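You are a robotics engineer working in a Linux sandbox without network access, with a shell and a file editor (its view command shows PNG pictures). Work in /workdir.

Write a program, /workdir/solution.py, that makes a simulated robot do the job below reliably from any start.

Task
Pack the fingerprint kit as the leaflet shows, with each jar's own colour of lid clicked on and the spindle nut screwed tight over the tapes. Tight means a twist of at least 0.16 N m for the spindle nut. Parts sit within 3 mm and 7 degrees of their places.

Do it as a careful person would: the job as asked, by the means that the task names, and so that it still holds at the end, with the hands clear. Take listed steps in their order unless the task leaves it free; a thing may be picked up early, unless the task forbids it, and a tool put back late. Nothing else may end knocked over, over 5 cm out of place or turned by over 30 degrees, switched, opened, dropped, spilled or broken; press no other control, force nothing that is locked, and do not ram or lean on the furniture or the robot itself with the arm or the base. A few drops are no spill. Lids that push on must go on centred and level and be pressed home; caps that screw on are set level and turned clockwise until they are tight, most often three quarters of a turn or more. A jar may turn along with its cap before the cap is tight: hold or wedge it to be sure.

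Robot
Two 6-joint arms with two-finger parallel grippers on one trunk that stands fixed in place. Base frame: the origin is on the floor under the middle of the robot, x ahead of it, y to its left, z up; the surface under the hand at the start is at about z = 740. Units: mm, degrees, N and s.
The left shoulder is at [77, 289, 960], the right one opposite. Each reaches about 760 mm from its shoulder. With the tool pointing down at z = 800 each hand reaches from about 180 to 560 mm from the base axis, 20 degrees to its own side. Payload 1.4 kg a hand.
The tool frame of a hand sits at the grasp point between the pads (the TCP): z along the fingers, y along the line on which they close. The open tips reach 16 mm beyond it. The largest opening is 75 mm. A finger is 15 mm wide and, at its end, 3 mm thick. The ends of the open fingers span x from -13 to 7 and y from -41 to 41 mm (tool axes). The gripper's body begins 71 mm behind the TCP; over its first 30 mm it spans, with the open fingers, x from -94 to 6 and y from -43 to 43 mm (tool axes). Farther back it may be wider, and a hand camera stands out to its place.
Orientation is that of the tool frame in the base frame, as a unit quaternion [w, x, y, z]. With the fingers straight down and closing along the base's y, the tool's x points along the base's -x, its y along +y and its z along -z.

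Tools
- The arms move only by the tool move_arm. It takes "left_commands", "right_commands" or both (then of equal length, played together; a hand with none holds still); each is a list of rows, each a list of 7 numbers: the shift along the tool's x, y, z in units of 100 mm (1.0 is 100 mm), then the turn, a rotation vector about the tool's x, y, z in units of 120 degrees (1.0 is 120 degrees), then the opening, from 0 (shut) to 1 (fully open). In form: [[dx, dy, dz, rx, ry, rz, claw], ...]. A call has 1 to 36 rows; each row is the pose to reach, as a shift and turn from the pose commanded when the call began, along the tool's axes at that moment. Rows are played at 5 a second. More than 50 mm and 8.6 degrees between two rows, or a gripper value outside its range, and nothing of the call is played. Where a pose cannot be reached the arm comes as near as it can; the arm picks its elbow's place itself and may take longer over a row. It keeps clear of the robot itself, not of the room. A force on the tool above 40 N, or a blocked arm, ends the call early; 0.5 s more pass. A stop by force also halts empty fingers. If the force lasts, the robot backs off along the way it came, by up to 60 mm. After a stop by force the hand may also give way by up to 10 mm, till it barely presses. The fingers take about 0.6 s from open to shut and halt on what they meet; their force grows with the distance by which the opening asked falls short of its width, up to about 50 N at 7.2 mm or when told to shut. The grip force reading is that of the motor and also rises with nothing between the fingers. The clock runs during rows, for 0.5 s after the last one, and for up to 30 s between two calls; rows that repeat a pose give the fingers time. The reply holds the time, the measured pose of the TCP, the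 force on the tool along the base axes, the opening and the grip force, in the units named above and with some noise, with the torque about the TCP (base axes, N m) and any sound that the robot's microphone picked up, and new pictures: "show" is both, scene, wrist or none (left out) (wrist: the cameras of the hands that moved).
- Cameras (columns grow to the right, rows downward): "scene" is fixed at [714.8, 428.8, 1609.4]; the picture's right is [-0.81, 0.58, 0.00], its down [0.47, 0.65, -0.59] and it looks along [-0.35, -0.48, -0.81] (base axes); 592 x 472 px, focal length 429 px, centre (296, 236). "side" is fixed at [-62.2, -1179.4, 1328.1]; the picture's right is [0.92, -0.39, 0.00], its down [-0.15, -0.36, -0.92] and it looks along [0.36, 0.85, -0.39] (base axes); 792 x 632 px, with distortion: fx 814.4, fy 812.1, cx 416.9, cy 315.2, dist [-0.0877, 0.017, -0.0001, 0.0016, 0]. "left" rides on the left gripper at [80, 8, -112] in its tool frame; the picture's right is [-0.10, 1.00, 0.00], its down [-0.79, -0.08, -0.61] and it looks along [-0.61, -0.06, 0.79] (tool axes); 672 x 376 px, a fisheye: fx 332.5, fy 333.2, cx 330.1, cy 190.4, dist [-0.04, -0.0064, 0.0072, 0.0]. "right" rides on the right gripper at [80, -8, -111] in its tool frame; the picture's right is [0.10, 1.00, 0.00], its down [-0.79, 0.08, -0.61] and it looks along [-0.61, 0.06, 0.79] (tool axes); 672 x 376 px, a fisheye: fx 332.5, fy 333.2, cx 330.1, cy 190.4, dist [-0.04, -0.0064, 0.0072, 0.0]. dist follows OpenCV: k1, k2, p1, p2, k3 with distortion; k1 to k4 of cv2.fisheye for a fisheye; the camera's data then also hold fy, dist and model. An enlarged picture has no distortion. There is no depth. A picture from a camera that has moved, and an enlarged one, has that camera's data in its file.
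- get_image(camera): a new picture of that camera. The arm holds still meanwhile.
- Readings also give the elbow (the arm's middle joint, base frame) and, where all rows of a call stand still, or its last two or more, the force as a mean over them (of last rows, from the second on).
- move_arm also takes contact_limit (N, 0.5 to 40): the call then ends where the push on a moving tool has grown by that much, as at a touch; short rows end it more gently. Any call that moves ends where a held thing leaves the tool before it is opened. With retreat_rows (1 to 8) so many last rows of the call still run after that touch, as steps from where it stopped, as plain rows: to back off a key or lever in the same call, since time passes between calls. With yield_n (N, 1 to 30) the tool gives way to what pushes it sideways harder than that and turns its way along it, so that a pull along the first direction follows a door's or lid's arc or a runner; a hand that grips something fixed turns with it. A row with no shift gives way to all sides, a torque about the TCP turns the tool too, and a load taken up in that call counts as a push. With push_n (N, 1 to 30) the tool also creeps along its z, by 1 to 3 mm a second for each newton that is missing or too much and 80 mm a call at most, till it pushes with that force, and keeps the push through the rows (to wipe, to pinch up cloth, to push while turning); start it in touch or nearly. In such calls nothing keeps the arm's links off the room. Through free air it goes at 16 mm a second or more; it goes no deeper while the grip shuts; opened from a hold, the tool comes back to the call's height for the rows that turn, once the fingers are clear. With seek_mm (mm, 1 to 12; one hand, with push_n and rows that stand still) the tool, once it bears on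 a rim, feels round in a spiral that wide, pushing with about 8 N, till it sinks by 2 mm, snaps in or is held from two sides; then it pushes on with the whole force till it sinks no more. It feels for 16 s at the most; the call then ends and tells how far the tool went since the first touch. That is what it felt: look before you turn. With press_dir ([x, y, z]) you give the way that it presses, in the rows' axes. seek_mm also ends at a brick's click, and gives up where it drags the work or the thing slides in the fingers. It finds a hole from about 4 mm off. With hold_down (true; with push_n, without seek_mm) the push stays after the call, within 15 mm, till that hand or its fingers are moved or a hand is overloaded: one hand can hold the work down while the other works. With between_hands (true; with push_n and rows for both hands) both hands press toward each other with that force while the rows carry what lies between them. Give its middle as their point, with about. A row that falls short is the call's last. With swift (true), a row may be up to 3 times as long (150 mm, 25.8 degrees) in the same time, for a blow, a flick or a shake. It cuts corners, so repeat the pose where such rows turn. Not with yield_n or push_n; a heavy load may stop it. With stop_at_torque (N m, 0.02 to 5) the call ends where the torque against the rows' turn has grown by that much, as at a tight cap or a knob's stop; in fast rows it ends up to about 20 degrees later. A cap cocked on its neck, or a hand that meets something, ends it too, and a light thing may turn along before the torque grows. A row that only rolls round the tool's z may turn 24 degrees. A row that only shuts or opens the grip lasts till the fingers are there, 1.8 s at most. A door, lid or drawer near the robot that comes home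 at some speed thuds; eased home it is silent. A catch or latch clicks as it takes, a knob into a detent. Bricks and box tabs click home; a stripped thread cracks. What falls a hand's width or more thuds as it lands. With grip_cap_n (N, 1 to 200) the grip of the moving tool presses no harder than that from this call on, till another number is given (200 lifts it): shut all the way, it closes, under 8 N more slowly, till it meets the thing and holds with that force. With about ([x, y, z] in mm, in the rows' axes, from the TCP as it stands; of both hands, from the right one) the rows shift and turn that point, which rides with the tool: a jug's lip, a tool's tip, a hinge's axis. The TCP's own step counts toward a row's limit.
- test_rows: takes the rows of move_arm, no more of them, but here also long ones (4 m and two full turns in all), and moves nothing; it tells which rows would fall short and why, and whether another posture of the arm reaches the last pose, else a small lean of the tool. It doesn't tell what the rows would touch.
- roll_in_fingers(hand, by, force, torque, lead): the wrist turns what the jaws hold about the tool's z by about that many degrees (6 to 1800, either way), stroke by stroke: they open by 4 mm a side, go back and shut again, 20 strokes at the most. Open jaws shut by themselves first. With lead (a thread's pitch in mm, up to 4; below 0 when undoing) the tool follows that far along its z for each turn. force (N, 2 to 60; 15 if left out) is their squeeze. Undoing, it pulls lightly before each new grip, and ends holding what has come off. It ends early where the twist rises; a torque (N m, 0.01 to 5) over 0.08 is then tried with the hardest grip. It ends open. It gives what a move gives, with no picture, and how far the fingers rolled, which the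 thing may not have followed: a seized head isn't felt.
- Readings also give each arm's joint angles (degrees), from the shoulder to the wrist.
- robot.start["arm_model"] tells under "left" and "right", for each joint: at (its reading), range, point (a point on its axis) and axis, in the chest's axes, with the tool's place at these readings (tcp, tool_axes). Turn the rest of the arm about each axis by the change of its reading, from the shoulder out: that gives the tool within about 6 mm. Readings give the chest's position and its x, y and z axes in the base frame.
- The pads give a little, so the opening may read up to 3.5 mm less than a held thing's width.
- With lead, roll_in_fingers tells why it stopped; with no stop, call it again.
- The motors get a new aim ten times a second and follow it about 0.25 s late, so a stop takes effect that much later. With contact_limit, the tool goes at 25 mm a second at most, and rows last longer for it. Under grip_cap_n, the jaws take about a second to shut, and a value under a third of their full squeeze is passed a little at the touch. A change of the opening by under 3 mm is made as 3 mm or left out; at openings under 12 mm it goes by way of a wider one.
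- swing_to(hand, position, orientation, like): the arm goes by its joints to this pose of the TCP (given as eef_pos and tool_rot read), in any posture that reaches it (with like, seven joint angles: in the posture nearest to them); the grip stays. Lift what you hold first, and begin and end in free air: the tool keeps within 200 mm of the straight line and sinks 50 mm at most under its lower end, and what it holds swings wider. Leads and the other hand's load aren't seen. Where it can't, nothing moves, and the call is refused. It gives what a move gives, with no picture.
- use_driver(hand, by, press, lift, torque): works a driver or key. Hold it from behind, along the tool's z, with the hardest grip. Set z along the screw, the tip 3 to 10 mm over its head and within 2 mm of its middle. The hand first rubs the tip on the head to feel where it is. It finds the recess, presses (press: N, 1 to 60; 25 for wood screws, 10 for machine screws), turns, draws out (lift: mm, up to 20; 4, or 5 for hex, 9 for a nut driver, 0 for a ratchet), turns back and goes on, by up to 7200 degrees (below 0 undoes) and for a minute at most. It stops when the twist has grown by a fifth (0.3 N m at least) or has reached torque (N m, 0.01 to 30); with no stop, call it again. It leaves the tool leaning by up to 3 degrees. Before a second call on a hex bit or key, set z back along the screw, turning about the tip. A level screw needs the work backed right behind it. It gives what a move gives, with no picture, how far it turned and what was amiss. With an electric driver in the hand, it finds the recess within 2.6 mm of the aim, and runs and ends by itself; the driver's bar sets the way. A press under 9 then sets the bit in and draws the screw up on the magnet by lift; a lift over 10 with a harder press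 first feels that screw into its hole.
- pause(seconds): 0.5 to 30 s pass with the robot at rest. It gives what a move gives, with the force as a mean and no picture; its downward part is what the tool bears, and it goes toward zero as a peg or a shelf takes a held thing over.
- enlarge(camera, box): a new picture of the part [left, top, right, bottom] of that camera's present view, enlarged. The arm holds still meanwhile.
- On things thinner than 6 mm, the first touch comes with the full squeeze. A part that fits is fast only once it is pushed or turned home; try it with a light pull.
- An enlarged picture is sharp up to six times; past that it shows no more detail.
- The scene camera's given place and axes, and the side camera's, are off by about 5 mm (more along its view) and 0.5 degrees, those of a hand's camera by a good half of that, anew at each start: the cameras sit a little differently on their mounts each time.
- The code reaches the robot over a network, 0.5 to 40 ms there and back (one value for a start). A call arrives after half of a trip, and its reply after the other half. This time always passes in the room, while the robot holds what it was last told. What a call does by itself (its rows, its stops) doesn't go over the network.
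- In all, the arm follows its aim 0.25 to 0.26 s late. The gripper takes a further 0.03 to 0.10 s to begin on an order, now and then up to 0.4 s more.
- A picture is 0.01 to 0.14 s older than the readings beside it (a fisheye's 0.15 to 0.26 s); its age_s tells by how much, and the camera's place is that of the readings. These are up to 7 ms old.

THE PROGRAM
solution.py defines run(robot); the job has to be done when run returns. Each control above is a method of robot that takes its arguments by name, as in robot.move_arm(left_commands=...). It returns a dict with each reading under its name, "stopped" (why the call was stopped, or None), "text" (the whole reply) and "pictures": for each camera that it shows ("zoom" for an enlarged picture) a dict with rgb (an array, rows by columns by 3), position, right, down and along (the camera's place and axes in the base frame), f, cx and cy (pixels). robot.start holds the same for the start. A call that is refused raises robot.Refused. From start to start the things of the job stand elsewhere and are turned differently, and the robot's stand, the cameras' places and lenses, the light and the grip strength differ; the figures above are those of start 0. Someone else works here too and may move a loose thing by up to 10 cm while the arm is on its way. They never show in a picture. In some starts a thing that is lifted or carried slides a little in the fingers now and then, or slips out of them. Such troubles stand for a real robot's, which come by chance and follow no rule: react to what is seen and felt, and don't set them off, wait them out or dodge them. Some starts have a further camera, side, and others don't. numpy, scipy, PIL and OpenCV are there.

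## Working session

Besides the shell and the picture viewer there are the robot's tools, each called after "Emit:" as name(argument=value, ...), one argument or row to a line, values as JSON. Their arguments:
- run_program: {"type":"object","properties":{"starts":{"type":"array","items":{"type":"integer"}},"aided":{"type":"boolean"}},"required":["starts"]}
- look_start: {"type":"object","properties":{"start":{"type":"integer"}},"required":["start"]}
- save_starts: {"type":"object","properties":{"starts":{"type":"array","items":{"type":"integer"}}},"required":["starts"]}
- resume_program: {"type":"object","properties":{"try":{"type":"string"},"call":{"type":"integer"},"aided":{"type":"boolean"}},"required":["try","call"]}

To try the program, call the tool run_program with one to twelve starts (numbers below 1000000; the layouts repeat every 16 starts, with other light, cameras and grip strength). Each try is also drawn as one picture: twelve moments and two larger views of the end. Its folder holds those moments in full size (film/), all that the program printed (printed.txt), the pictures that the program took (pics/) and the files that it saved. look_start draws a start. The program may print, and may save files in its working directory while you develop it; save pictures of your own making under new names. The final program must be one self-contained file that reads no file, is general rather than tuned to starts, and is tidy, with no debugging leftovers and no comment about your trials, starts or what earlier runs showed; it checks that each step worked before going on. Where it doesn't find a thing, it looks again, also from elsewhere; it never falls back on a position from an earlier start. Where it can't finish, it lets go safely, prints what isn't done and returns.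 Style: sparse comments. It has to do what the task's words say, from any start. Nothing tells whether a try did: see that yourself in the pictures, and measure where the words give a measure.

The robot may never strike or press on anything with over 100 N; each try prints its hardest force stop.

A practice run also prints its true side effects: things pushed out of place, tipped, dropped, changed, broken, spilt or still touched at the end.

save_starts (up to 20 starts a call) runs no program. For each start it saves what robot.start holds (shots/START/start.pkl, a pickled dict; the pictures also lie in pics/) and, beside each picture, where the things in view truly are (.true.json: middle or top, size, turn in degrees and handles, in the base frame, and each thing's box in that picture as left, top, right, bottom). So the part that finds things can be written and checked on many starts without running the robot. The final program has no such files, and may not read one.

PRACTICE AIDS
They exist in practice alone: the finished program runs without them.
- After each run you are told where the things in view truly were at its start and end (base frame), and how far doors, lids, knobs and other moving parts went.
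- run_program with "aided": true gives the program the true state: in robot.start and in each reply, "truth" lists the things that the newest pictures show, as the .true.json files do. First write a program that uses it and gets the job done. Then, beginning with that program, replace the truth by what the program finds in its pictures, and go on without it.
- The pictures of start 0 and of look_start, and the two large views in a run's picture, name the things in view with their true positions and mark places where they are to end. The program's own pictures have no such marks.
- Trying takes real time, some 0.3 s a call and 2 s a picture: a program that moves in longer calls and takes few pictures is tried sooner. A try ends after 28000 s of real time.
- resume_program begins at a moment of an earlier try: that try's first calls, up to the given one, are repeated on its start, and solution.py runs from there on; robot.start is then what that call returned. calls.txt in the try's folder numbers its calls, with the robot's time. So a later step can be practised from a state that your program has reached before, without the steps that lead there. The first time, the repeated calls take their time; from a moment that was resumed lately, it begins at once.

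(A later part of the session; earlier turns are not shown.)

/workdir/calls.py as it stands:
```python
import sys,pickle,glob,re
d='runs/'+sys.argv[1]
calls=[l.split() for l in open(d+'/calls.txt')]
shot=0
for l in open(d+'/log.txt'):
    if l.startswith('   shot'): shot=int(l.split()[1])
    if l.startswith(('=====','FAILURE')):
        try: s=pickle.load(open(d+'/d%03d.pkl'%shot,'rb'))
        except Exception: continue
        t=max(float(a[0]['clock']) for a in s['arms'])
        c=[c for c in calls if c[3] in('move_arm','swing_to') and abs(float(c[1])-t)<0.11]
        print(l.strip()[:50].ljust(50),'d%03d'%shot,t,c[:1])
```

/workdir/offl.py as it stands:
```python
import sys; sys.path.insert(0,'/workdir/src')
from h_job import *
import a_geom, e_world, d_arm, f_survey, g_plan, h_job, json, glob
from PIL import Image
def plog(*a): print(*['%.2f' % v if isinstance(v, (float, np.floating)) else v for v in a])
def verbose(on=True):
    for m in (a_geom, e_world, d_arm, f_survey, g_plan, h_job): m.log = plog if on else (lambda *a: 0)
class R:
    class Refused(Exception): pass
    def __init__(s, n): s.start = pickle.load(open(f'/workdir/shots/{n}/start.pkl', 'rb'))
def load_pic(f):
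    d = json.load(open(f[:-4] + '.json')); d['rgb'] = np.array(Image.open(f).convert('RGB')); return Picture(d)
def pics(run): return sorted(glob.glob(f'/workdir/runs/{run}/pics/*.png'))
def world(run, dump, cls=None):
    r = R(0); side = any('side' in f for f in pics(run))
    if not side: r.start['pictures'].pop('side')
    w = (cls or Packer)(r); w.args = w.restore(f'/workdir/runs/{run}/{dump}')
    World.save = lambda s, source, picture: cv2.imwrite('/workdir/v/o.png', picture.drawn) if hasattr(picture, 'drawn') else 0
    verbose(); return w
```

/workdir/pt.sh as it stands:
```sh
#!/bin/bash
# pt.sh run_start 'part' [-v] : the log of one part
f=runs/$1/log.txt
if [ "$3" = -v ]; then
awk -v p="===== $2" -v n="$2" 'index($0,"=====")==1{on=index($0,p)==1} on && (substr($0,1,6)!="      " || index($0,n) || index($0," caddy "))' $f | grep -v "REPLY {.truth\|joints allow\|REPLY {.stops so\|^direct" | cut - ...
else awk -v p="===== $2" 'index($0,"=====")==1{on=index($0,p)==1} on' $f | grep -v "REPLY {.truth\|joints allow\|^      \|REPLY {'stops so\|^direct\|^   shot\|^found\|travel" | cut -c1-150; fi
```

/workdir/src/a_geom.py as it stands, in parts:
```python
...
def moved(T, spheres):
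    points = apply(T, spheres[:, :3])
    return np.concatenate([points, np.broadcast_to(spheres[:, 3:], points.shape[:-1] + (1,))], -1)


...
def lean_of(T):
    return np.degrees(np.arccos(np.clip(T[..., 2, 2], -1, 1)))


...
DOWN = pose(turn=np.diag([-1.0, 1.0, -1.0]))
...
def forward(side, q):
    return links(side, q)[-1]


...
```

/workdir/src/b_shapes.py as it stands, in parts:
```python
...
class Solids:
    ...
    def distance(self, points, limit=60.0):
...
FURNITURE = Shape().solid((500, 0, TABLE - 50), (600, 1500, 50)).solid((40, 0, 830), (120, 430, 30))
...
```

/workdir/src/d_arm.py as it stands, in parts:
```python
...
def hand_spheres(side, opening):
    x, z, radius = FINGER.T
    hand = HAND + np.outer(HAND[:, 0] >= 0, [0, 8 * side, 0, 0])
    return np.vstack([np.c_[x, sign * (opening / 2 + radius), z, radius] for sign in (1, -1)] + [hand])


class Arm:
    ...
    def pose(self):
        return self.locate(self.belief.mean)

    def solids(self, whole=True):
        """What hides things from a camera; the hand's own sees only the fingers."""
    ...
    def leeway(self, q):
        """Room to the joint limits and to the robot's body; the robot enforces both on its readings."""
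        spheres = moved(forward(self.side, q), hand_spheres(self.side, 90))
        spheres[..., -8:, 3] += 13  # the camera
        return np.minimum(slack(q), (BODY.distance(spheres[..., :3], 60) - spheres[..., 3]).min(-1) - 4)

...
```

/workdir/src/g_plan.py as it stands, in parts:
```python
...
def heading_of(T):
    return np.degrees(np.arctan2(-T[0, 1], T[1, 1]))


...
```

Emit:
run_program(
  starts=[160,161,162,163,164,165,166,167],
)

```text
start 160: the program ran to its end; ended at 1046 s after 578 calls; force stops 0; side effects: none; picture: runs/052_start160/film.png
truly, at the start (base frame, mm): kit caddy middle [383.0, -36.0, 788.0], turned 5.0 degrees; powder jar middle [244.0, 143.0, 763.0], turned -52.0 degrees; powder jar middle [378.0, 354.0, 763.0], turned -165.0 degrees; powder jar middle [554.0, 276.0, 763.0], turned 99.0 degrees; powder brush middle [454.0, 245.0, 813.0], turned -94.0 degrees; powder brush middle [447.0, 141.0, 813.0], turned -94.0 degrees; magnetic wand middle [451.0, 193.0, 797.0], turned -94.0 degrees; card pack middle [407.0, -379.0, 781.0], turned -120.0 degrees; card pack middle [383.0, -421.0, 781.0], turned -120.0 degrees; ink box middle [431.0, -337.0, 781.0], turned -120.0 degrees; ultraviolet torch middle [553.0, -347.0, 783.0], turned 137.0 degrees; brass loupe middle [547.0, -223.0, 762.0], turned -136.0 degrees; lifting tape roll middle [271.0, -316.0, 752.0], turned 0.0 degrees; lifting tape roll middle [232.0, -424.0, 752.0], turned -110.0 degrees; jar lid middle [370.0, 265.0, 747.0], turned 87.0 degrees; jar lid middle [360.0, 162.0, 747.0], turned -32.0 degrees
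truly, at the end (base frame, mm): kit caddy middle [383.0, -36.0, 788.0], turned 5.0 degrees; powder jar middle [262.0, -88.0, 775.0], turned -125.0 degrees; powder jar middle [327.0, -82.0, 775.0], turned -141.0 degrees; powder jar middle [392.0, -76.0, 775.0], turned 63.0 degrees; powder brush middle [239.0, -8.0, 819.0], turned -91.0 degrees; powder brush middle [281.0, -4.0, 819.0], turned -55.0 degrees; magnetic wand middle [322.0, 1.0, 803.0], turned -103.0 degrees; card pack middle [452.0, -69.0, 785.0], turned -174.0 degrees; card pack middle [490.0, -66.0, 785.0], turned -175.0 degrees; ink box middle [528.0, -63.0, 785.0], turned -175.0 degrees; ultraviolet torch middle [374.0, 7.0, 795.0], turned -73.0 degrees; brass loupe middle [432.0, 10.0, 774.0], turned -142.0 degrees; lifting tape roll middle [503.0, 17.0, 786.0], turned 114.0 degrees; lifting tape roll middle [502.0, 16.0, 810.0], turned 95.0 degrees; jar lid middle [262.0, -88.0, 796.0], turned -27.0 degrees; jar lid middle [327.0, -82.0, 796.0], turned -51.0 degrees
The kit is packed.

start 161: the program ran to its end; ended at 1350 s after 789 calls; force stops 0; side effects: none; picture: runs/052_start161/film.png
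truly, at the start (base frame, mm): kit caddy middle [486.0, 30.0, 788.0], turned -174.0 degrees; powder jar middle [376.0, 467.0, 763.0], turned 107.0 degrees; powder jar middle [467.0, 210.0, 763.0], turned 123.0 degrees; powder jar middle [324.0, 242.0, 763.0], turned -171.0 degrees; powder brush middle [546.0, 406.0, 813.0], turned -94.0 degrees; powder brush middle [539.0, 302.0, 813.0], turned -94.0 degrees; magnetic wand middle [542.0, 354.0, 797.0], turned -94.0 degrees; card pack middle [633.0, -242.0, 781.0], turned -86.0 degrees; card pack middle [636.0, -290.0, 781.0], turned -86.0 degrees; ink box middle [630.0, -194.0, 781.0], turned -86.0 degrees; ultraviolet torch middle [445.0, -322.0, 783.0], turned 72.0 degrees; brass loupe middle [473.0, -153.0, 762.0], turned -148.0 degrees; lifting tape roll middle [517.0, -280.0, 752.0], turned 11.0 degrees; lifting tape roll middle [295.0, -235.0, 752.0], turned 72.0 degrees; jar lid middle [700.0, 295.0, 747.0], turned 161.0 degrees; jar lid middle [405.0, 326.0, 747.0], turned 49.0 degrees
truly, at the end (base frame, mm): kit caddy middle [485.0, 30.0, 788.0], turned -174.0 degrees; powder jar middle [606.0, 83.0, 775.0], turned 48.0 degrees; powder jar middle [541.0, 76.0, 775.0], turned 11.0 degrees; powder jar middle [477.0, 69.0, 775.0], turned 139.0 degrees; powder brush middle [588.0, -1.0, 819.0], turned -138.0 degrees; powder brush middle [630.0, 3.0, 819.0], turned -120.0 degrees; magnetic wand middle [545.0, -6.0, 803.0], turned -132.0 degrees; card pack middle [416.0, 63.0, 785.0], turned 6.0 degrees; card pack middle [378.0, 59.0, 785.0], turned 6.0 degrees; ink box middle [339.0, 55.0, 785.0], turned 6.0 degrees; ultraviolet torch middle [495.0, -12.0, 795.0], turned -102.0 degrees; brass loupe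 middle [438.0, -17.0, 774.0], turned -122.0 degrees; lifting tape roll middle [365.0, -23.0, 810.0], turned -17.0 degrees; lifting tape roll middle [366.0, -22.0, 786.0], turned 48.0 degrees; jar lid middle [606.0, 83.0, 796.0], turned 119.0 degrees; jar lid middle [541.0, 76.0, 796.0], turned 13.0 degrees
red jar: it is not where it was seen
black cards: the hand does not get to its place
loupe: it has slipped out of the fingers
The kit is packed.

start 162: the program ran to its end; ended at 1117 s after 627 calls; force stops 0; side effects: none; picture: runs/052_start162/film.png
truly, at the start (base frame, mm): kit caddy middle [481.0, -86.0, 788.0], turned -87.0 degrees; powder jar middle [310.0, -34.0, 763.0], turned -91.0 degrees; powder jar middle [380.0, 157.0, 763.0], turned 69.0 degrees; powder jar middle [332.0, 50.0, 763.0], turned -22.0 degrees; powder brush middle [573.0, 254.0, 813.0], turned -109.0 degrees; powder brush middle [538.0, 156.0, 813.0], turned -109.0 degrees; magnetic wand middle [556.0, 205.0, 797.0], turned -109.0 degrees; card pack middle [551.0, -418.0, 781.0], turned -88.0 degrees; card pack middle [553.0, -466.0, 781.0], turned -88.0 degrees; ink box middle [550.0, -370.0, 781.0], turned -88.0 degrees; ultraviolet torch middle [547.0, -546.0, 783.0], turned -129.0 degrees; brass loupe middle [322.0, -279.0, 762.0], turned -85.0 degrees; lifting tape roll middle [661.0, -351.0, 752.0], turned 177.0 degrees; lifting tape roll middle [452.0, -401.0, 752.0], turned 12.0 degrees; jar lid middle [629.0, 52.0, 747.0], turned -69.0 degrees; jar lid middle [295.0, 241.0, 747.0], turned -149.0 degrees
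truly, at the end (base frame, mm): kit caddy middle [481.0, -86.0, 788.0], turned -87.0 degrees; powder jar middle [435.0, 37.0, 775.0], turned -22.0 degrees; powder jar middle [439.0, -29.0, 775.0], turned -46.0 degrees; powder jar middle [442.0, -93.0, 775.0], turned -37.0 degrees; powder brush middle [518.0, 15.0, 819.0], turned -117.0 degrees; powder brush middle [516.0, 56.0, 819.0], turned -124.0 degrees; magnetic wand middle [521.0, -28.0, 803.0], turned -91.0 degrees; card pack middle [446.0, -154.0, 785.0], turned -86.0 degrees; card pack middle [447.0, -192.0, 785.0], turned 93.0 degrees; ink box middle [449.0, -229.0, 785.0], turned 93.0 degrees; ultraviolet torch middle [523.0, -79.0, 795.0], turned -66.0 degrees; brass loupe middle [526.0, -137.0, 774.0], turned 10.0 degrees; lifting tape roll middle [528.0, -209.0, 810.0], turned 170.0 degrees; lifting tape roll middle [527.0, -209.0, 786.0], turned 33.0 degrees; jar lid middle [435.0, 37.0, 796.0], turned -78.0 degrees; jar lid middle [439.0, -29.0, 796.0], turned -157.0 degrees
upper tape: it has slipped out of the fingers
The kit is packed.

start 163: the program ran to its end; ended at 1099 s after 586 calls; force stops 0; side effects: none; picture: runs/052_start163/film.png
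truly, at the start (base frame, mm): kit caddy middle [361.0, -88.0, 788.0], turned -88.0 degrees; powder jar middle [317.0, 145.0, 763.0], turned 95.0 degrees; powder jar middle [225.0, 144.0, 763.0], turned 168.0 degrees; powder jar middle [329.0, 274.0, 763.0], turned 127.0 degrees; powder brush middle [460.0, 253.0, 813.0], turned -92.0 degrees; powder brush middle [457.0, 149.0, 813.0], turned -92.0 degrees; magnetic wand middle [458.0, 201.0, 797.0], turned -92.0 degrees; card pack middle [348.0, -355.0, 781.0], turned -96.0 degrees; card pack middle [343.0, -403.0, 781.0], turned -96.0 degrees; ink box middle [353.0, -307.0, 781.0], turned -96.0 degrees; ultraviolet torch middle [470.0, -303.0, 783.0], turned -88.0 degrees; brass loupe middle [196.0, -23.0, 762.0], turned 154.0 degrees; lifting tape roll middle [522.0, -390.0, 752.0], turned -91.0 degrees; lifting tape roll middle [312.0, -502.0, 752.0], turned -42.0 degrees; jar lid middle [533.0, 164.0, 747.0], turned 110.0 degrees; jar lid middle [471.0, 365.0, 747.0], turned 15.0 degrees
truly, at the end (base frame, mm): kit caddy middle [361.0, -88.0, 788.0], turned -88.0 degrees; powder jar middle [316.0, 36.0, 775.0], turned 1.0 degrees; powder jar middle [319.0, -30.0, 775.0], turned -178.0 degrees; powder jar middle [322.0, -94.0, 775.0], turned 136.0 degrees; powder brush middle [398.0, 54.0, 819.0], turned -87.0 degrees; powder brush middle [400.0, 12.0, 819.0], turned -58.0 degrees; magnetic wand middle [401.0, -29.0, 803.0], turned 105.0 degrees; card pack middle [324.0, -155.0, 785.0], turned 92.0 degrees; card pack middle [325.0, -193.0, 785.0], turned 92.0 degrees; ink box middle [326.0, -232.0, 785.0], turned -88.0 degrees; ultraviolet torch middle [403.0, -81.0, 795.0], turned -49.0 degrees; brass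 loupe middle [406.0, -138.0, 774.0], turned -125.0 degrees; lifting tape roll middle [407.0, -210.0, 810.0], turned 24.0 degrees; lifting tape roll middle [405.0, -210.0, 786.0], turned 17.0 degrees; jar lid middle [316.0, 36.0, 796.0], turned -20.0 degrees; jar lid middle [319.0, -30.0, 796.0], turned -26.0 degrees
black jar: it is not where it was seen
The kit is packed.

start 164: the program ran to its end; ended at 1049 s after 576 calls; force stops 0; side effects: none; picture: runs/052_start164/film.png
truly, at the start (base frame, mm): kit caddy middle [445.0, -44.0, 788.0], turned 98.0 degrees; powder jar middle [249.0, -54.0, 763.0], turned -11.0 degrees; powder jar middle [338.0, 281.0, 763.0], turned -1.0 degrees; powder jar middle [375.0, 360.0, 763.0], turned 139.0 degrees; powder brush middle [488.0, 291.0, 813.0], turned -97.0 degrees; powder brush middle [474.0, 188.0, 813.0], turned -97.0 degrees; magnetic wand middle [481.0, 240.0, 797.0], turned -97.0 degrees; card pack middle [474.0, -322.0, 781.0], turned -79.0 degrees; card pack middle [483.0, -369.0, 781.0], turned -79.0 degrees; ink box middle [465.0, -274.0, 781.0], turned -79.0 degrees; ultraviolet torch middle [321.0, -390.0, 783.0], turned 47.0 degrees; brass loupe middle [257.0, -428.0, 762.0], turned -51.0 degrees; lifting tape roll middle [274.0, -233.0, 752.0], turned 83.0 degrees; lifting tape roll middle [440.0, -457.0, 752.0], turned -123.0 degrees; jar lid middle [281.0, 24.0, 747.0], turned 48.0 degrees; jar lid middle [622.0, 404.0, 747.0], turned 101.0 degrees
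truly, at the end (base frame, mm): kit caddy middle [445.0, -44.0, 788.0], turned 98.0 degrees; powder jar middle [502.0, -163.0, 775.0], turned 33.0 degrees; powder jar middle [493.0, -99.0, 775.0], turned -31.0 degrees; powder jar middle [484.0, -34.0, 775.0], turned -27.0 degrees; powder brush middle [416.0, -148.0, 819.0], turned -149.0 degrees; powder brush middle [422.0, -188.0, 819.0], turned -136.0 degrees; magnetic wand middle [412.0, -105.0, 803.0], turned -167.0 degrees; card pack middle [477.0, 27.0, 785.0], turned -82.0 degrees; card pack middle [471.0, 63.0, 785.0], turned 98.0 degrees; ink box middle [467.0, 102.0, 785.0], turned -82.0 degrees; ultraviolet torch middle [405.0, -54.0, 795.0], turned 168.0 degrees; brass loupe middle [397.0, 3.0, 774.0], turned 107.0 degrees; lifting tape roll middle [390.0, 75.0, 786.0], turned 72.0 degrees; lifting tape roll middle [390.0, 74.0, 810.0], turned -61.0 degrees; jar lid middle [502.0, -163.0, 796.0], turned 2.0 degrees; jar lid middle [493.0, -99.0, 796.0], turned 48.0 degrees
The kit is packed.

start 165: the program ran to its end; ended at 1274 s after 760 calls; force stops 0; side effects: none; picture: runs/052_start165/film.png
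truly, at the start (base frame, mm): kit caddy middle [553.0, 1.0, 788.0], turned 90.0 degrees; powder jar middle [371.0, 307.0, 763.0], turned -6.0 degrees; powder jar middle [336.0, 464.0, 763.0], turned 40.0 degrees; powder jar middle [699.0, 342.0, 763.0], turned 39.0 degrees; powder brush middle [507.0, 330.0, 813.0], turned -121.0 degrees; powder brush middle [453.0, 242.0, 813.0], turned -121.0 degrees; magnetic wand middle [480.0, 286.0, 797.0], turned -121.0 degrees; card pack middle [523.0, -340.0, 781.0], turned -83.0 degrees; card pack middle [529.0, -387.0, 781.0], turned -83.0 degrees; ink box middle [517.0, -292.0, 781.0], turned -83.0 degrees; ultraviolet torch middle [598.0, -213.0, 783.0], turned 41.0 degrees; brass loupe middle [388.0, -370.0, 762.0], turned -27.0 degrees; lifting tape roll middle [351.0, -44.0, 752.0], turned -6.0 degrees; lifting tape roll middle [417.0, -258.0, 752.0], turned 94.0 degrees; jar lid middle [610.0, 356.0, 747.0], turned -153.0 degrees; jar lid middle [308.0, 236.0, 747.0], turned 135.0 degrees
truly, at the end (base frame, mm): kit caddy middle [553.0, 1.0, 788.0], turned 90.0 degrees; powder jar middle [593.0, -123.0, 775.0], turned -40.0 degrees; powder jar middle [593.0, -59.0, 775.0], turned -44.0 degrees; powder jar middle [592.0, 7.0, 775.0], turned 8.0 degrees; powder brush middle [511.0, -139.0, 819.0], turned -163.0 degrees; powder brush middle [511.0, -97.0, 819.0], turned -150.0 degrees; magnetic wand middle [510.0, -54.0, 803.0], turned -163.0 degrees; card pack middle [592.0, 68.0, 785.0], turned 90.0 degrees; card pack middle [593.0, 105.0, 785.0], turned -90.0 degrees; ink box middle [594.0, 144.0, 785.0], turned 90.0 degrees; ultraviolet torch middle [510.0, -4.0, 795.0], turned 68.0 degrees; brass loupe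 middle [510.0, 54.0, 774.0], turned 63.0 degrees; lifting tape roll middle [513.0, 126.0, 810.0], turned 18.0 degrees; lifting tape roll middle [513.0, 125.0, 786.0], turned 123.0 degrees; jar lid middle [593.0, -123.0, 796.0], turned -176.0 degrees; jar lid middle [593.0, -59.0, 796.0], turned 87.0 degrees
white cards: its place is out of reach
white cards: its place is out of reach
The kit is packed.

start 166: the program ran to its end; ended at 1335 s after 1088 calls; force stops 0; side effects: fk tape1 is still touched; picture: runs/052_start166/film.png
truly, at the start (base frame, mm): kit caddy middle [379.0, -19.0, 788.0], turned -86.0 degrees; powder jar middle [192.0, 162.0, 763.0], turned 1.0 degrees; powder jar middle [284.0, 269.0, 763.0], turned 175.0 degrees; powder jar middle [394.0, 439.0, 763.0], turned 25.0 degrees; powder brush middle [376.0, 334.0, 813.0], turned -94.0 degrees; powder brush middle [369.0, 230.0, 813.0], turned -94.0 degrees; magnetic wand middle [372.0, 282.0, 797.0], turned -94.0 degrees; card pack middle [467.0, -299.0, 781.0], turned -120.0 degrees; card pack middle [443.0, -341.0, 781.0], turned -120.0 degrees; ink box middle [492.0, -258.0, 781.0], turned -120.0 degrees; ultraviolet torch middle [306.0, -456.0, 783.0], turned 93.0 degrees; brass loupe middle [524.0, -111.0, 762.0], turned 70.0 degrees; lifting tape roll middle [229.0, -155.0, 752.0], turned -93.0 degrees; lifting tape roll middle [203.0, -259.0, 752.0], turned 31.0 degrees; jar lid middle [204.0, 299.0, 747.0], turned 15.0 degrees; jar lid middle [534.0, 183.0, 747.0], turned -10.0 degrees
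truly, at the end (base frame, mm): kit caddy middle [379.0, -19.0, 788.0], turned -86.0 degrees; powder jar middle [329.0, 103.0, 775.0], turned -32.0 degrees; powder jar middle [336.0, 38.0, 775.0], turned -166.0 degrees; powder jar middle [340.0, -28.0, 775.0], turned -104.0 degrees; powder brush middle [376.0, 334.0, 813.0], turned -94.0 degrees; powder brush middle [369.0, 230.0, 813.0], turned -94.0 degrees; magnetic wand middle [372.0, 282.0, 797.0], turned -94.0 degrees; card pack middle [344.0, -88.0, 785.0], turned -86.0 degrees; card pack middle [348.0, -125.0, 785.0], turned -86.0 degrees; ink box middle [350.0, -164.0, 785.0], turned -86.0 degrees; ultraviolet torch middle [306.0, -456.0, 783.0], turned 93.0 degrees; brass loupe middle [524.0, -111.0, 762.0], turned 70.0 degrees; lifting tape roll middle [429.0, -140.0, 786.0], turned -47.0 degrees; lifting tape roll middle [193.0, -326.0, 967.0], turned 31.0 degrees; jar lid middle [329.0, 103.0, 796.0], turned -34.0 degrees; jar lid middle [336.0, 38.0, 796.0], turned 53.0 degrees
upper tape: it is not where it was seen
upper tape: it is not to be seen
upper tape: it is not to be seen
upper tape: no grip reaches it
upper tape: the arm was stopped on its way
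upper tape: the arm was stopped on its way
upper tape: the arm was stopped on its way
upper tape: the way there is blocked
upper tape: the arm was stopped on its way
upper tape: the way there is blocked
upper tape: its place is out of reach
upper tape: its place is out of reach
upper tape: the way there is blocked
upper tape: its place is out of reach
upper tape: its place is out of reach
upper tape: the way there is blocked
upper tape: its place is out of reach
upper tape: its place is out of reach
upper tape: the way there is blocked
upper tape: its place is out of reach
upper tape: its place is out of reach
upper tape: the way there is blocked
upper tape: its place is out of reach
upper tape: its place is out of reach
upper tape: the way there is blocked
upper tape: its place is out of reach
upper tape: its place is out of reach
upper tape: the way there is blocked
upper tape: its place is out of reach
upper tape: its place is out of reach
upper tape: the way there is blocked
upper tape: its place is out of reach
upper tape: its place is out of reach
upper tape: the way there is blocked
upper tape: its place is out of reach
upper tape: its place is out of reach
upper tape: the way there is blocked
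upper tape: its place is out of reach
upper tape: its place is out of reach
upper tape: the way there is blocked
upper tape: its place is out of reach
upper tape: its place is out of reach
upper tape: the way there is blocked
upper tape: its place is out of reach
upper tape: its place is out of reach
upper tape: the way there is blocked
upper tape: its place is out of reach
upper tape: its place is out of reach
upper tape: the way there is blocked
Not done: upper tape, spindle nut, torch, loupe, outer brush, inner brush, wand, white cards, black cards, ink box

start 167: the program ran to its end; ended at 1062 s after 593 calls; force stops 0; side effects: none; picture: runs/052_start167/film.png
truly, at the start (base frame, mm): kit caddy middle [375.0, -84.0, 788.0], turned 97.0 degrees; powder jar middle [631.0, 214.0, 763.0], turned 151.0 degrees; powder jar middle [571.0, 30.0, 763.0], turned 86.0 degrees; powder jar middle [357.0, 137.0, 763.0], turned 109.0 degrees; powder brush middle [446.0, 255.0, 813.0], turned -87.0 degrees; powder brush middle [452.0, 151.0, 813.0], turned -87.0 degrees; magnetic wand middle [449.0, 203.0, 797.0], turned -87.0 degrees; card pack middle [487.0, -380.0, 781.0], turned -110.0 degrees; card pack middle [471.0, -425.0, 781.0], turned -110.0 degrees; ink box middle [503.0, -334.0, 781.0], turned -110.0 degrees; ultraviolet torch middle [608.0, -523.0, 783.0], turned 38.0 degrees; brass loupe middle [430.0, -515.0, 762.0], turned 173.0 degrees; lifting tape roll middle [353.0, -359.0, 752.0], turned -94.0 degrees; lifting tape roll middle [255.0, -321.0, 752.0], turned 133.0 degrees; jar lid middle [252.0, 152.0, 747.0], turned -136.0 degrees; jar lid middle [312.0, 370.0, 747.0], turned 52.0 degrees
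truly, at the end (base frame, mm): kit caddy middle [375.0, -84.0, 788.0], turned 97.0 degrees; powder jar middle [429.0, -204.0, 775.0], turned 122.0 degrees; powder jar middle [422.0, -140.0, 775.0], turned 63.0 degrees; powder jar middle [415.0, -76.0, 775.0], turned -5.0 degrees; powder brush middle [350.0, -228.0, 819.0], turned -143.0 degrees; powder brush middle [345.0, -187.0, 819.0], turned -131.0 degrees; magnetic wand middle [339.0, -144.0, 803.0], turned -143.0 degrees; card pack middle [407.0, -13.0, 785.0], turned -83.0 degrees; card pack middle [403.0, 24.0, 785.0], turned -84.0 degrees; ink box middle [397.0, 61.0, 785.0], turned -83.0 degrees; ultraviolet torch middle [334.0, -95.0, 795.0], turned 98.0 degrees; brass loupe middle [327.0, -38.0, 774.0], turned -72.0 degrees; lifting tape roll middle [321.0, 35.0, 786.0], turned 27.0 degrees; lifting tape roll middle [321.0, 35.0, 810.0], turned -167.0 degrees; jar lid middle [429.0, -204.0, 796.0], turned -93.0 degrees; jar lid middle [422.0, -140.0, 796.0], turned -32.0 degrees
The kit is packed.
```

```bash
cd /workdir; python3 st.py 052 | cut -c1-260; ./pt.sh 052_start166 'upper tape' | grep -v "    lower" | head -60 | cut -c1-260
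```

```text
## 052_start160
   spindle nut: L25/10 <the torque grew by the amo> strokes right 46.25 132.00 <the torque grew by the amo>*2
## 052_start161
   red jar: L-10/11 F(it is not where it was s) L-10/11
   black lid: L41/19 RIM snap
   black cards: R31/20 F(the hand does not get to) R30/27 RIM*2
   spindle nut: R-5/7 strokes left 5.00 192.00 <the torque grew by the amo>*2
   loupe: R5/4 <the held thing left the to> F(it has slipped out of th) R5/6
## 052_start162
   black lid: L35/17 RIM snap
   upper tape: R31/10 <the held thing left the to> F(it has slipped out of th) R31/11
   spindle nut: R10/8 strokes right 10.00 192.00 <the torque grew by the amo>*2
   loupe: R5/6 RIM
## 052_start163
   black jar: L-15/10 F(it is not where it was s) L-10/11
   spindle nut: R35/11 strokes right -0.00 192.00 <the torque grew by the amo>*2
## 052_start164
   spindle nut: R15/8 <the torque grew by the amo> strokes left -0.00 192.00 <the torque grew by the amo>*2
   wand: L25/8 RIM
## 052_start165
   black lid: L51/24 RIM snap
   white lid: R31/16 RIM snap
   red lid: L38/19 RIM snap
   white cards: R50/28 F(its place is out of reac)*2 R-5/34e> L35/22*2
   ink box: R-15/32e> L30/20
   spindle nut: R50/19 seek strokes left 20.00 144.00 <the torque grew by the amo>*2
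   outer brush: L47/20 RIM
## 052_start166
===== upper tape 85.57
plan upper tape 22.27 right Grip(width=54, tips=5, heading=None) pitch -30.00 heading 12.00 site None q [ 15.43  37.35 128.83  40.49  88.71   2.19]
  colour -0.12 share [0.08, 0.07] [111, 54]
FAILURE upper tape it is not where it was seen 
gone ['upper tape']
FAILURE upper tape it is not to be seen 
gone ['upper tape']
FAILURE upper tape it is not to be seen 
gone ['upper tape']
FAILURE upper tape no grip reaches it 
gone []
plan upper tape 34.49 right Grip(width=54, tips=5, heading=None) pitch -30.00 heading 0.00 site None q [ -6.09  34.2  136.77  35.91  93.93  -5.97]
    REPLY {} ["right hand out of reach, approached as far as the arm can: row 16 (row 16: the arm would meet the robot's body; short by 19.0 mm and 0.
FAILURE upper tape the arm was stopped on its way 
gone []
plan upper tape 41.16 right Grip(width=54, tips=5, heading=None) pitch -30.00 heading 0.00 site None q [ -6.1   34.21 136.76  35.92  93.92  -5.97]
    REPLY {} ["right hand out of reach, approached as far as the arm can: row 16 (row 16: the arm would meet the robot's body; short by 13.0 mm and 0.
FAILURE upper tape the arm was stopped on its way 
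    SYNC REFUSED
gone []
plan upper tape 48.70 right Grip(width=54, tips=5, heading=None) pitch -30.00 heading 0.00 site None q [ -6.09  34.22 136.77  35.89  93.93  -5.97]
    REPLY {} ["right hand out of reach, approached as far as the arm can: row 15 (row 15: the arm would meet the robot's body; short by 4.0 mm and 0.0
FAILURE upper tape the arm was stopped on its way 
gone []
plan upper tape 54.39 right Grip(width=54, tips=5, heading=None) pitch -30.00 heading 0.00 site None q [ -6.08  34.2  136.75  35.92  93.97  -5.95]
  off [ 1.16  0.49 -0.72 -0.4   0.16  0.48]
  gripped 53.20
  in hand [ 1.56  0.15 -0.77 -0.01 -0.27  0.46] 53.20
  bring 1 2.58 -37.85 [10.67 60.06 62.4  75.18 68.06 43.62]
FAILURE upper tape the way there is blocked 
    REPLY {} ["right hand out of reach, approached as far as the arm can: row 3 (row 3: the arm would meet the robot's body; short by 5.0 mm and 0.0 d
  bring 1 2.66 88.15 [ 38.98  59.2   63.62  74.32 112.71 -45.97]
    REPLY {} ["right hand out of reach, approached as far as the arm can: row 5 (row 5: the arm would meet the robot's body; short by 18.0 mm and 3.0 
FAILURE upper tape the arm was stopped on its way 
  bring 1 3.56 -0.46 [ -6.71  34.16 136.88  36.12  93.9   -5.8 ]
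FAILURE upper tape the way there is blocked 
FAILURE upper tape its place is out of reach 
FAILURE upper tape its place is out of reach 
  bring 1 10.54 6.00 [ -2.73  34.01 137.24  35.51  95.21  -8.29]
FAILURE upper tape the way there is blocked 
===== upper tape 250.54Traceback (most recent call last):
  File "/workdir/st.py", line 15, in <module>
    elif l.startswith('FAILURE'): cur.append('F(%s)'%l.split(cur[0])[1].strip()[:24])
                                                     ~~~~~~~~~~~~~~~^^^
IndexError: list index out of range
```

```bash
cd /workdir && sed -i "s/l.split(cur\[0\])\[1\].strip()\[:24\]/l.split(cur[0])[-1].strip()[:24]/" st.py; python3 st.py 052 167 | cut -c1-200; ./pt.sh 052_start166 'upper tape' -v | grep "^found\|travel\|FAILURE\|REPLY\|^gone" | head -24 | cut -c1-140; grep -m5 "would meet" runs/052_start166/log.txt | cut -c1-420; ls runs/052_start166/d*.pkl | tail -22 | tr '\n' ' '; python3 calls.py 052_start166 2>/dev/null | tail -3
```

```text
## 052_start167
   red lid: L36/17 RIM snap
   spindle nut: R-5/6 <the torque grew by the amo> strokes right -0.00 192.00 <the torque grew by the amo>*2
  travel right [ 206.77 -253.06  808.41] via 0.00 883.41 800.00 1.14 [0.71 0.99 0.82]
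FAILURE upper tape it is not where it was seen 
  travel right [ 211.01 -389.3  1040.43] via 0.00 868.45 800.00 1.42 [0.87 0.87 1.  ]
gone ['upper tape']
FAILURE upper tape it is not to be seen 
gone ['upper tape']
FAILURE upper tape it is not to be seen 
gone ['upper tape']
found upper tape 0.31 [ 182.5  -324.35] 0.00 next []
FAILURE upper tape no grip reaches it 
gone []
  travel right [ 182.4  -321.68  808.59] via 0.00 908.59 800.00 1.13 [1.   1.   0.45]
    REPLY {} ["right hand out of reach, approached as far as the arm can: row 16 (row 16: the arm would meet the robot's body; short by 19.0
FAILURE upper tape the arm was stopped on its way 
gone []
  travel right [ 182.43 -321.89  808.6 ] via 0.00 908.60 800.00 1.13 [1.   1.   0.45]
    REPLY {} ["right hand out of reach, approached as far as the arm can: row 16 (row 16: the arm would meet the robot's body; short by 13.0
FAILURE upper tape the arm was stopped on its way 
gone []
  travel right [ 182.56 -321.89  808.62] via 0.00 908.62 800.00 1.13 [1.   1.   0.45]
    REPLY {} ["right hand out of reach, approached as far as the arm can: row 15 (row 15: the arm would meet the robot's body; short by 4.0 
FAILURE upper tape the arm was stopped on its way 
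gone []
  travel right [ 182.71 -321.96  808.63] via 0.00 908.63 800.00 1.13 [1.   1.   0.45]
    REPLY {} ["right hand out of reach, approached as far as the arm can: row 16 (row 16: the arm would meet the robot's body; short by 19.0 mm and 0.0 degrees)"]
    REPLY {} ["right hand out of reach, approached as far as the arm can: row 16 (row 16: the arm would meet the robot's body; short by 13.0 mm and 0.0 degrees)"]
    REPLY {} ["right hand out of reach, approached as far as the arm can: row 15 (row 15: the arm would meet the robot's body; short by 4.0 mm and 0.0 degrees)"]
    REPLY {} ["right hand out of reach, approached as far as the arm can: row 3 (row 3: the arm would meet the robot's body; short by 5.0 mm and 0.0 degrees)"]
    REPLY {} ["right hand out of reach, approached as far as the arm can: row 5 (row 5: the arm would meet the robot's body; short by 18.0 mm and 3.0 degrees)"]
runs/052_start166/d042.pkl runs/052_start166/d048.pkl runs/052_start166/d056.pkl runs/052_start166/d065.pkl runs/052_start166/d070.pkl runs/052_start166/d075.pkl runs/052_start166/d081.pkl runs/052_start166/d087.pkl runs/052_start166/d095.pkl runs/052_start166/d103.pkl runs/052_start166/d106.pkl runs/052_start166/d134.pkl runs/052_start166/d162.pkl runs/052_start166/d190.pkl runs/052_start166/d218.pkl runs/052_start166/d246.pkl runs/052_start166/d274.pkl runs/052_start166/d305.pkl ===== outer brush 250.54                           d305 1331.0 [['1084', '1331.0', 's', 'swing_to']]
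===== inner brush 250.54                           d305 1331.0 [['1084', '1331.0', 's', 'swing_to']]
===== wand 250.54                                  d305 1331.0 [['1084', '1331.0', 's', 'swing_to']]
```

View /workdir/runs/052_start166/film.png

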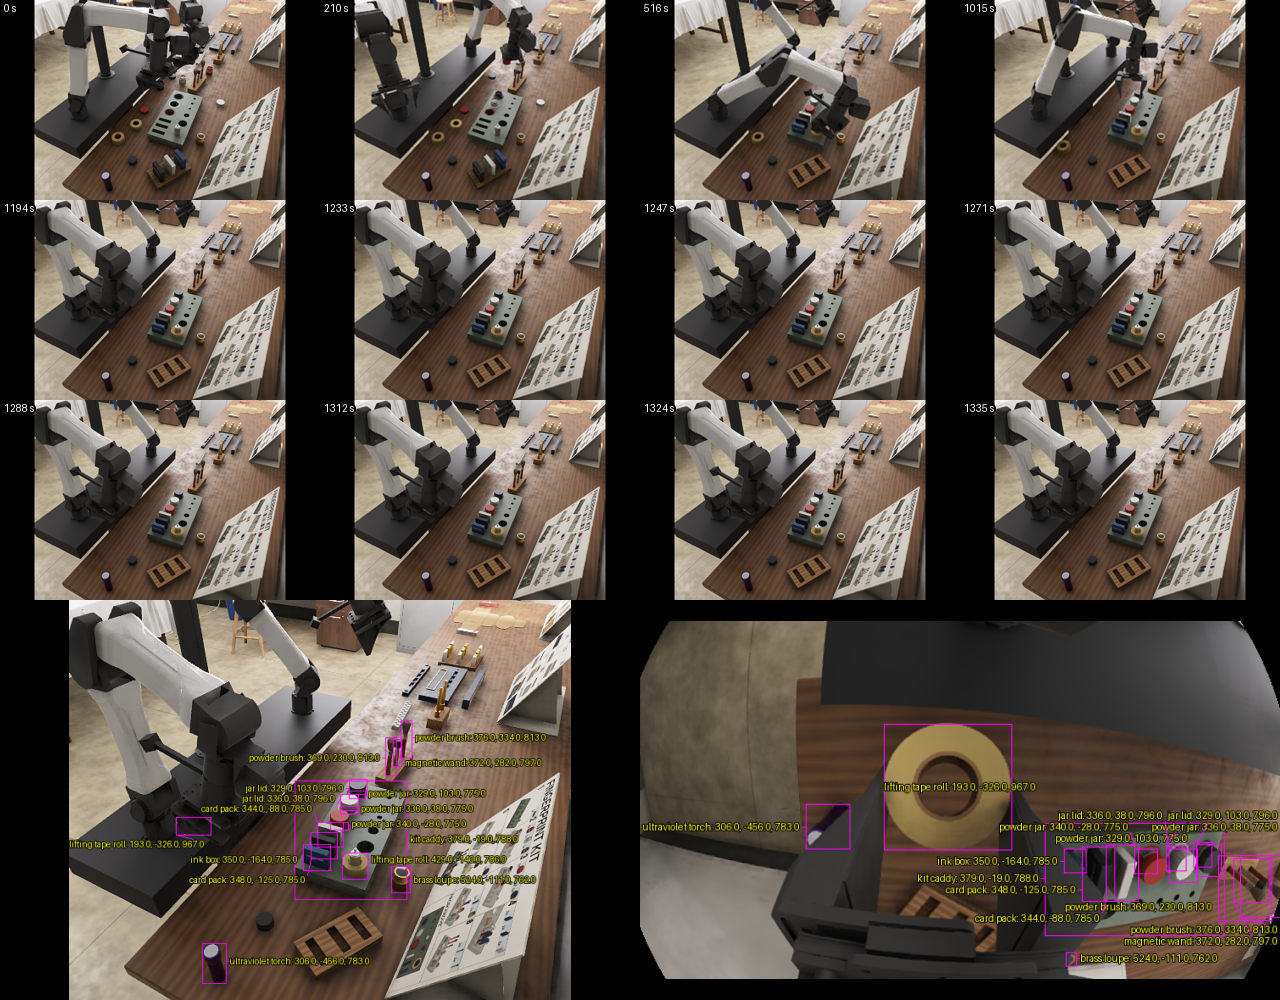

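```bash
cd /workdir && cat > t51.py <<'E'
from offl import *
for d in ('d218','d246','d274','d305'):
    w=world('052_start166',d+'.pkl');a=w.arms[1]
    T=forward(a.side,a.q);S=moved(T,hand_spheres(a.side,90));g=np.array([Solids([(pose(),FURNITURE.solids[i:i+1])]).distance(S[:,:3],200)-S[:,3] for i in range(1,5)])
    print(d,'q',a.q,'read',T[:3,3],'true',a.pose[:3,3],'head',heading_of(T).round(),'lean',lean_of(T@DOWN).round(),'leeway',a.leeway(a.q).round(1),'w',a.width)
    for i in range(4):
        j=g[i].argmin();print('    solid',i,g[i,j].round(1),'sphere',hand_spheres(a.side,90)[j],S[j,:3])
E
python3 t51.py; grep -n "test_rows" -r old/*.py *.py | head -5
```

```text
d218 q [ -6.05  10.43 131.08  65.81  93.39  -5.58] read [ 176.19 -326.51  872.3 ] true [ 181.18 -319.92  879.3 ] head 0.0 lean 28.0 leeway -0.6 w 67.0
    solid 0 3.4 sphere [ 5.  46.5 14.5  1.5] [ 164.68 -280.19  861.39]
    solid 1 170.0 sphere [ -44.    0. -100.   30.] [ 261.38 -325.3   940.68]
    solid 2 170.0 sphere [ -44.    0. -100.   30.] [ 261.38 -325.3   940.68]
    solid 3 38.0 sphere [  86.08   -2.5  -107.3     9.  ] [ 149.39 -328.19 1007.24]
d246 q [ -6.1   11.4  131.34  64.77  93.4   -5.39] read [ 176.51 -326.5   867.71] true [ 181.59 -320.1   874.77] head 0.0 lean 28.0 leeway -0.4 w 67.2
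    solid 0 3.6 sphere [ 5.  46.5 14.5  1.5] [ 165.14 -280.15  856.78]
    solid 1 170.0 sphere [ -44.    0. -100.   30.] [ 261.94 -325.52  935.8 ]
    solid 2 170.0 sphere [ -44.    0. -100.   30.] [ 261.94 -325.52  935.8 ]
    solid 3 37.2 sphere [  86.08   -2.5  -107.3     9.  ] [ 150.17 -327.91 1002.74]
d274 q [ -6.03  10.19 131.09  66.3   93.43  -5.42] read [ 174.8  -326.29  874.  ] true [ 179.92 -319.91  881.12] head 0.0 lean 28.0 leeway -1.0 w 67.0
    solid 0 3.0 sphere [ 5.  46.5 14.5  1.5] [ 163.33 -279.95  863.08]
    solid 1 170.0 sphere [ -44.    0. -100.   30.] [ 260.33 -325.14  941.97]
    solid 2 170.0 sphere [ -44.    0. -100.   30.] [ 260.33 -325.14  941.97]
    solid 3 37.9 sphere [  86.08   -2.5  -107.3     9.  ] [ 148.64 -327.73 1009.06]
d305 q [ -6.15  -7.45 117.59  84.24  93.41  -5.72] read [ 192.19 -328.58  972.39] true [ 195.36 -322.    975.95] head 0.0 lean 15.0 leeway 2.8 w 53.2
    solid 0 99.4 sphere [ 5.  46.5 14.5  1.5] [ 183.49 -282.56  958.12]
    solid 1 170.0 sphere [ -44.    0. -100.   30.] [ 260.04 -325.51 1057.96]
    solid 2 170.0 sphere [ -44.    0. -100.   30.] [ 260.04 -325.51 1057.96]
    solid 3 73.2 sphere [ 5.  46.5 14.5  1.5] [ 183.49 -282.56  958.12]
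```

```bash
cd /workdir && ./pt.sh 052_start165 'white cards' | grep -v "    lower\|DOUBT caddy" | head -24 | cut -c1-190; ./pt.sh 052_start161 'black cards' | head -64 | cut -c1-170
```

```text
===== white cards 78.61
plan white cards 27.57 right Grip(width=16, tips=42, heading=90) pitch 50.00 heading 7.23 site None q [ -8.38  28.38 127.57 -26.32  77.95 -10.93]
    DOUBT white cards right share [0.88] [0.89] merit 12.58 18.86 [-0.77  0.79 -0.01  0.09  0.15 -0.09]
    DOUBT white cards right+scene+side share [0.89 0.   1.  ] [0.89 0.   1.  ] merit 41.25 47.19 [-0.63  0.92 -0.02  0.09  0.15 -0.08]
  off [-0.69  0.57  0.61 -0.13 -0.11 -0.15]
  gripped 15.50
  in hand [ 0.55  2.42 -0.81  0.15 -0.61 -0.08] 15.50
FAILURE white cards its place is out of reach 
FAILURE white cards its place is out of reach 
  bring 1 13.62 7.12 [ -7.94  28.46 127.04 -25.85  78.77 -11.14]
plan white cards 33.99 right Grip(width=56, tips=44, heading=0) pitch -5.00 heading -82.98 site [ 370. -150.] q [-11.92  55.04  64.25  61.45  85.39  7
  off [-0.09  1.2   0.15 -0.21 -0.41  0.17]
  gripped 55.50
  in hand [ 0.15  0.2   2.27  0.26 -0.03  0.03] 55.50
  bring 1 1.91 -0.03 [22.06 38.7  96.6  48.45 87.48 21.24]
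plan white cards 21.71 left Grip(width=16, tips=42, heading=90) pitch 35.00 heading -90.20 site None q [ 50.67  53.41  71.89  28.49  68.67 -34.43]
  off [-0.14 -0.55  0.41 -0.16  0.05  0.21]
  gripped 15.50
    DOUBT white cards left share [0.72] [1.] merit 10.68 19.88 [ -0.65  -0.68 -22.37  -0.4    0.4    0.77]
    DOUBT white cards left+scene+side share [0.72 0.46 0.38] [1. 0. 1.] merit 11.37 46.18 [ -0.65  -0.68 -22.37  -0.4    0.4    0.77]
  in hand [ -0.6   -1.03 -19.69  -0.02   0.43   0.58] 15.20
  bring 1 5.65 -90.95 [ 50.2   52.5   68.56  33.31  67.65 -35.08]
plan white cards 21.79 left Grip(width=16, tips=42, heading=90) pitch 35.00 heading -90.59 site None q [ 50.72  52.78  73.12  27.48  68.59 -34.71]
    DOUBT white cards left share [0.87] [0.97] merit 19.39 23.12 [ 0.26  0.73 -0.12 -0.05 -0.05  0.55]
===== black cards 84.15
plan black cards 20.21 right Grip(width=16, tips=42, heading=90) pitch 31.25 heading 4.39 site None q [-0.77 58.38 59.54 31.73 88.85 -3.23]
    lower [ 0.36  0.8  -0.73] dq [ 0.37  0.65  3.87 -4.54  0.    0.  ] err [-0.04 -0.08 -0.02  0.15  0.04 -0.14]
    lower [ 0.27  1.45 17.23] dq [-0.4   1.99  3.9  -5.93  0.    0.  ] err [ 0.12  1.99  0.24 -1.45  0.89 -0.04]
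    lower [ 4.02  2.46 17.77] dq [ 0.07  1.68  1.37 -1.86  0.98  0.  ] err [ 0.06  1.7   0.65 -0.86  0.94  0.05]
    lower [ 4.99  1.99 17.83] dq [ 0.01  1.67  1.32 -1.59  0.75  0.  ] err [ 0.04  1.71  0.55 -0.48  0.72  0.02]
    lower [ 9.41  2.12 18.3 ] dq [ 0.1   1.87  0.86 -0.91  0.71  0.  ] err [ 0.    1.54  0.59  0.67  0.71 -0.04]
    lower [ 9.6   1.74 18.24] dq [0.02 1.61 1.02 0.25 0.61 0.  ] err [0.03 1.43 0.83 0.65 0.63 0.  ]
FAILURE black cards the hand does not get to its place 
gone []
plan black cards 26.65 right Grip(width=16, tips=42, heading=90) pitch 30.00 heading 4.23 site None q [-0.54 59.38 57.37 33.82 88.95 -3.17]
    DOUBT black cards right share [0.18] [0.68] merit -16.38 -6.78 [13.92 -8.11  0.65 -0.05 -1.07  1.15]
    DOUBT black cards right+scene+side share [0.16 0.25 0.1 ] [0.68 0.17 0.51] merit -37.76 -20.90 [13.91 -8.11  0.65 -0.05 -1.06  1.15]
    lower [1.3  0.07 1.3 ] dq [ 0.85  3.27 -1.62 -1.77 -1.04  0.  ] err [-0.02 -0.04  0.21  0.04  0.09  0.24]
    DOUBT black cards right share [0.2] [0.64] merit -25.79 -0.40 [ 3.83  2.18 -0.09 -0.05 -0.4   0.71]
    DOUBT black cards right+scene+side share [0.2  0.16 0.57] [0.64 0.24 0.08] merit -30.35 -22.85 [ 3.83  2.18 -0.09 -0.05 -0.4   0.71]
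    lower [1.01 0.28 1.56] dq [ 0.17  0.98  6.2  -7.12  0.    0.  ] err [-0.03  0.06  0.1  -0.18  0.05  0.17]
  off [-1.62  0.18 -0.86  0.24 -0.2  -0.49]
  gripped 15.50
  in hand [-0.09  2.66 -1.17  0.56 -0.15  0.6 ] 15.50
  bring 1 5.11 95.62 [ 42.9   40.95  88.91  29.2   64.45 -45.65]
  align [-4.08  2.15 49.75] 0.59 +- [0.08 0.58 0.26 0.51 0.1  0.12] force [ 0.  -0.3  1.6] cams 1
  watched [-4.1   2.14 49.75] 0.59
    lower [-0.56 -0.93 -0.36] dq [ 0.18  0.87  2.16 -2.78 -0.95 -0.81] err [ 0.    0.03 -0.09 -0.08 -0.09 -0.03]
    DOUBT black cards right share [0.62] [0.84] merit 12.76 19.25 [-0.72  0.85  0.29  0.38  0.97  0.49]
    DOUBT black cards right+scene+side share [0.62 0.83 0.42] [0.83 0.76 0.08] merit -2.36 0.57 [-0.76  3.32  1.1   0.64  0.7   0.55]
  align [-0.46  4.27 35.7 ] 1.04 +- [0.09 0.62 0.31 0.67 0.13 0.14] force [-0.9 -1.8  2. ] cams 3
    lower [-0.11 -0.56 -0.36] dq [-0.01  1.29  0.62 -2.24 -0.82  0.97] err [ 0.02  0.07 -0.21  0.12 -0.06  0.19]
  crept 7 24.64 [ 0.79 -1.24 23.7 ] force 5.50
  RIM
    DOUBT black cards right+scene+side share [0.71 0.83 0.12] [0.8  0.86 0.46] merit 13.59 27.36 [ 0.56 -5.34 -1.97 -4.16 -0.59 -0.52]
  align [ 2.02 -4.93 41.8 ] 4.41 +- [0.09 0.61 0.31 0.79 0.11 0.14] force [ 1.   1.3 -3.5] cams 3
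    lower [-1.29 -1.17  0.12] dq [ 1.55  2.19 -2.95  2.87  4.2   0.  ] err [ 0.13 -0.02  0.03 -0.33  0.23  0.03]
  align [ 1.14  1.51 35.64] 0.71 +- [0.07 0.46 0.24 0.59 0.09 0.11] force [-5.5 -4.4 -0.8] cams 1
    lower [ 0.43 -0.25  0.33] dq [ 0.07  0.67  1.56 -2.78  0.    0.  ] err [-0.1  -0.15  0.4  -0.36 -0.34 -0.01]
  crept 7 25.33 [-0.54  0.13 24.14] force 4.60
  RIM
    DOUBT black cards right+scene+side share [0.8  0.76 0.35] [0.82 1.   0.96] merit 17.25 52.95 [ 0.41 -4.96 -2.04 -0.78  0.04 -0.05]
  align [ 2.39 -2.51 43.49] 3.01 +- [0.05 0.14 0.1  0.24 0.09 0.08] force [ 0.9  0.3 -3.3] cams 3
    lower [-0.18 -0.4  -1.08] dq [-1.79 -1.    4.56 -5.26 -2.73 -1.53] err [ 0.02 -0.11 -0.09  0.09 -0.03  0.12]
    DOUBT black cards right share [0.78] [0.81] merit 18.34 18.42 [ 0.09  0.45  0.39  0.37  0.03 -0.32]
  align [-1.01 -0.63 34.18] 0.47 +- [0.05 0.12 0.1  0.19 0.07 0.07] force [ 5.5  6.1 -1. ] cams 3
    lower [-0.34 -0.07  0.02] dq [ 0.09  0.59  1.56 -2.41  0.    0.  ] err [-0.17  0.11 -0.2   0.13 -0.1  -0.03]
  crept 7 25.02 [-0.55 -0.7   8.66] force 2.30
  crept 3 8.66 [-0.47 -0.73  2.42] force 1.70
  seated black cards [-0.5  -0.17  0.03] 0.32 caddy [482.33  31.02 774.14]
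===== black cards 173.66
  seated black cards [-0.46 -0.31 -0.15] 0.17 caddy [482.35  30.85 774.14]
```

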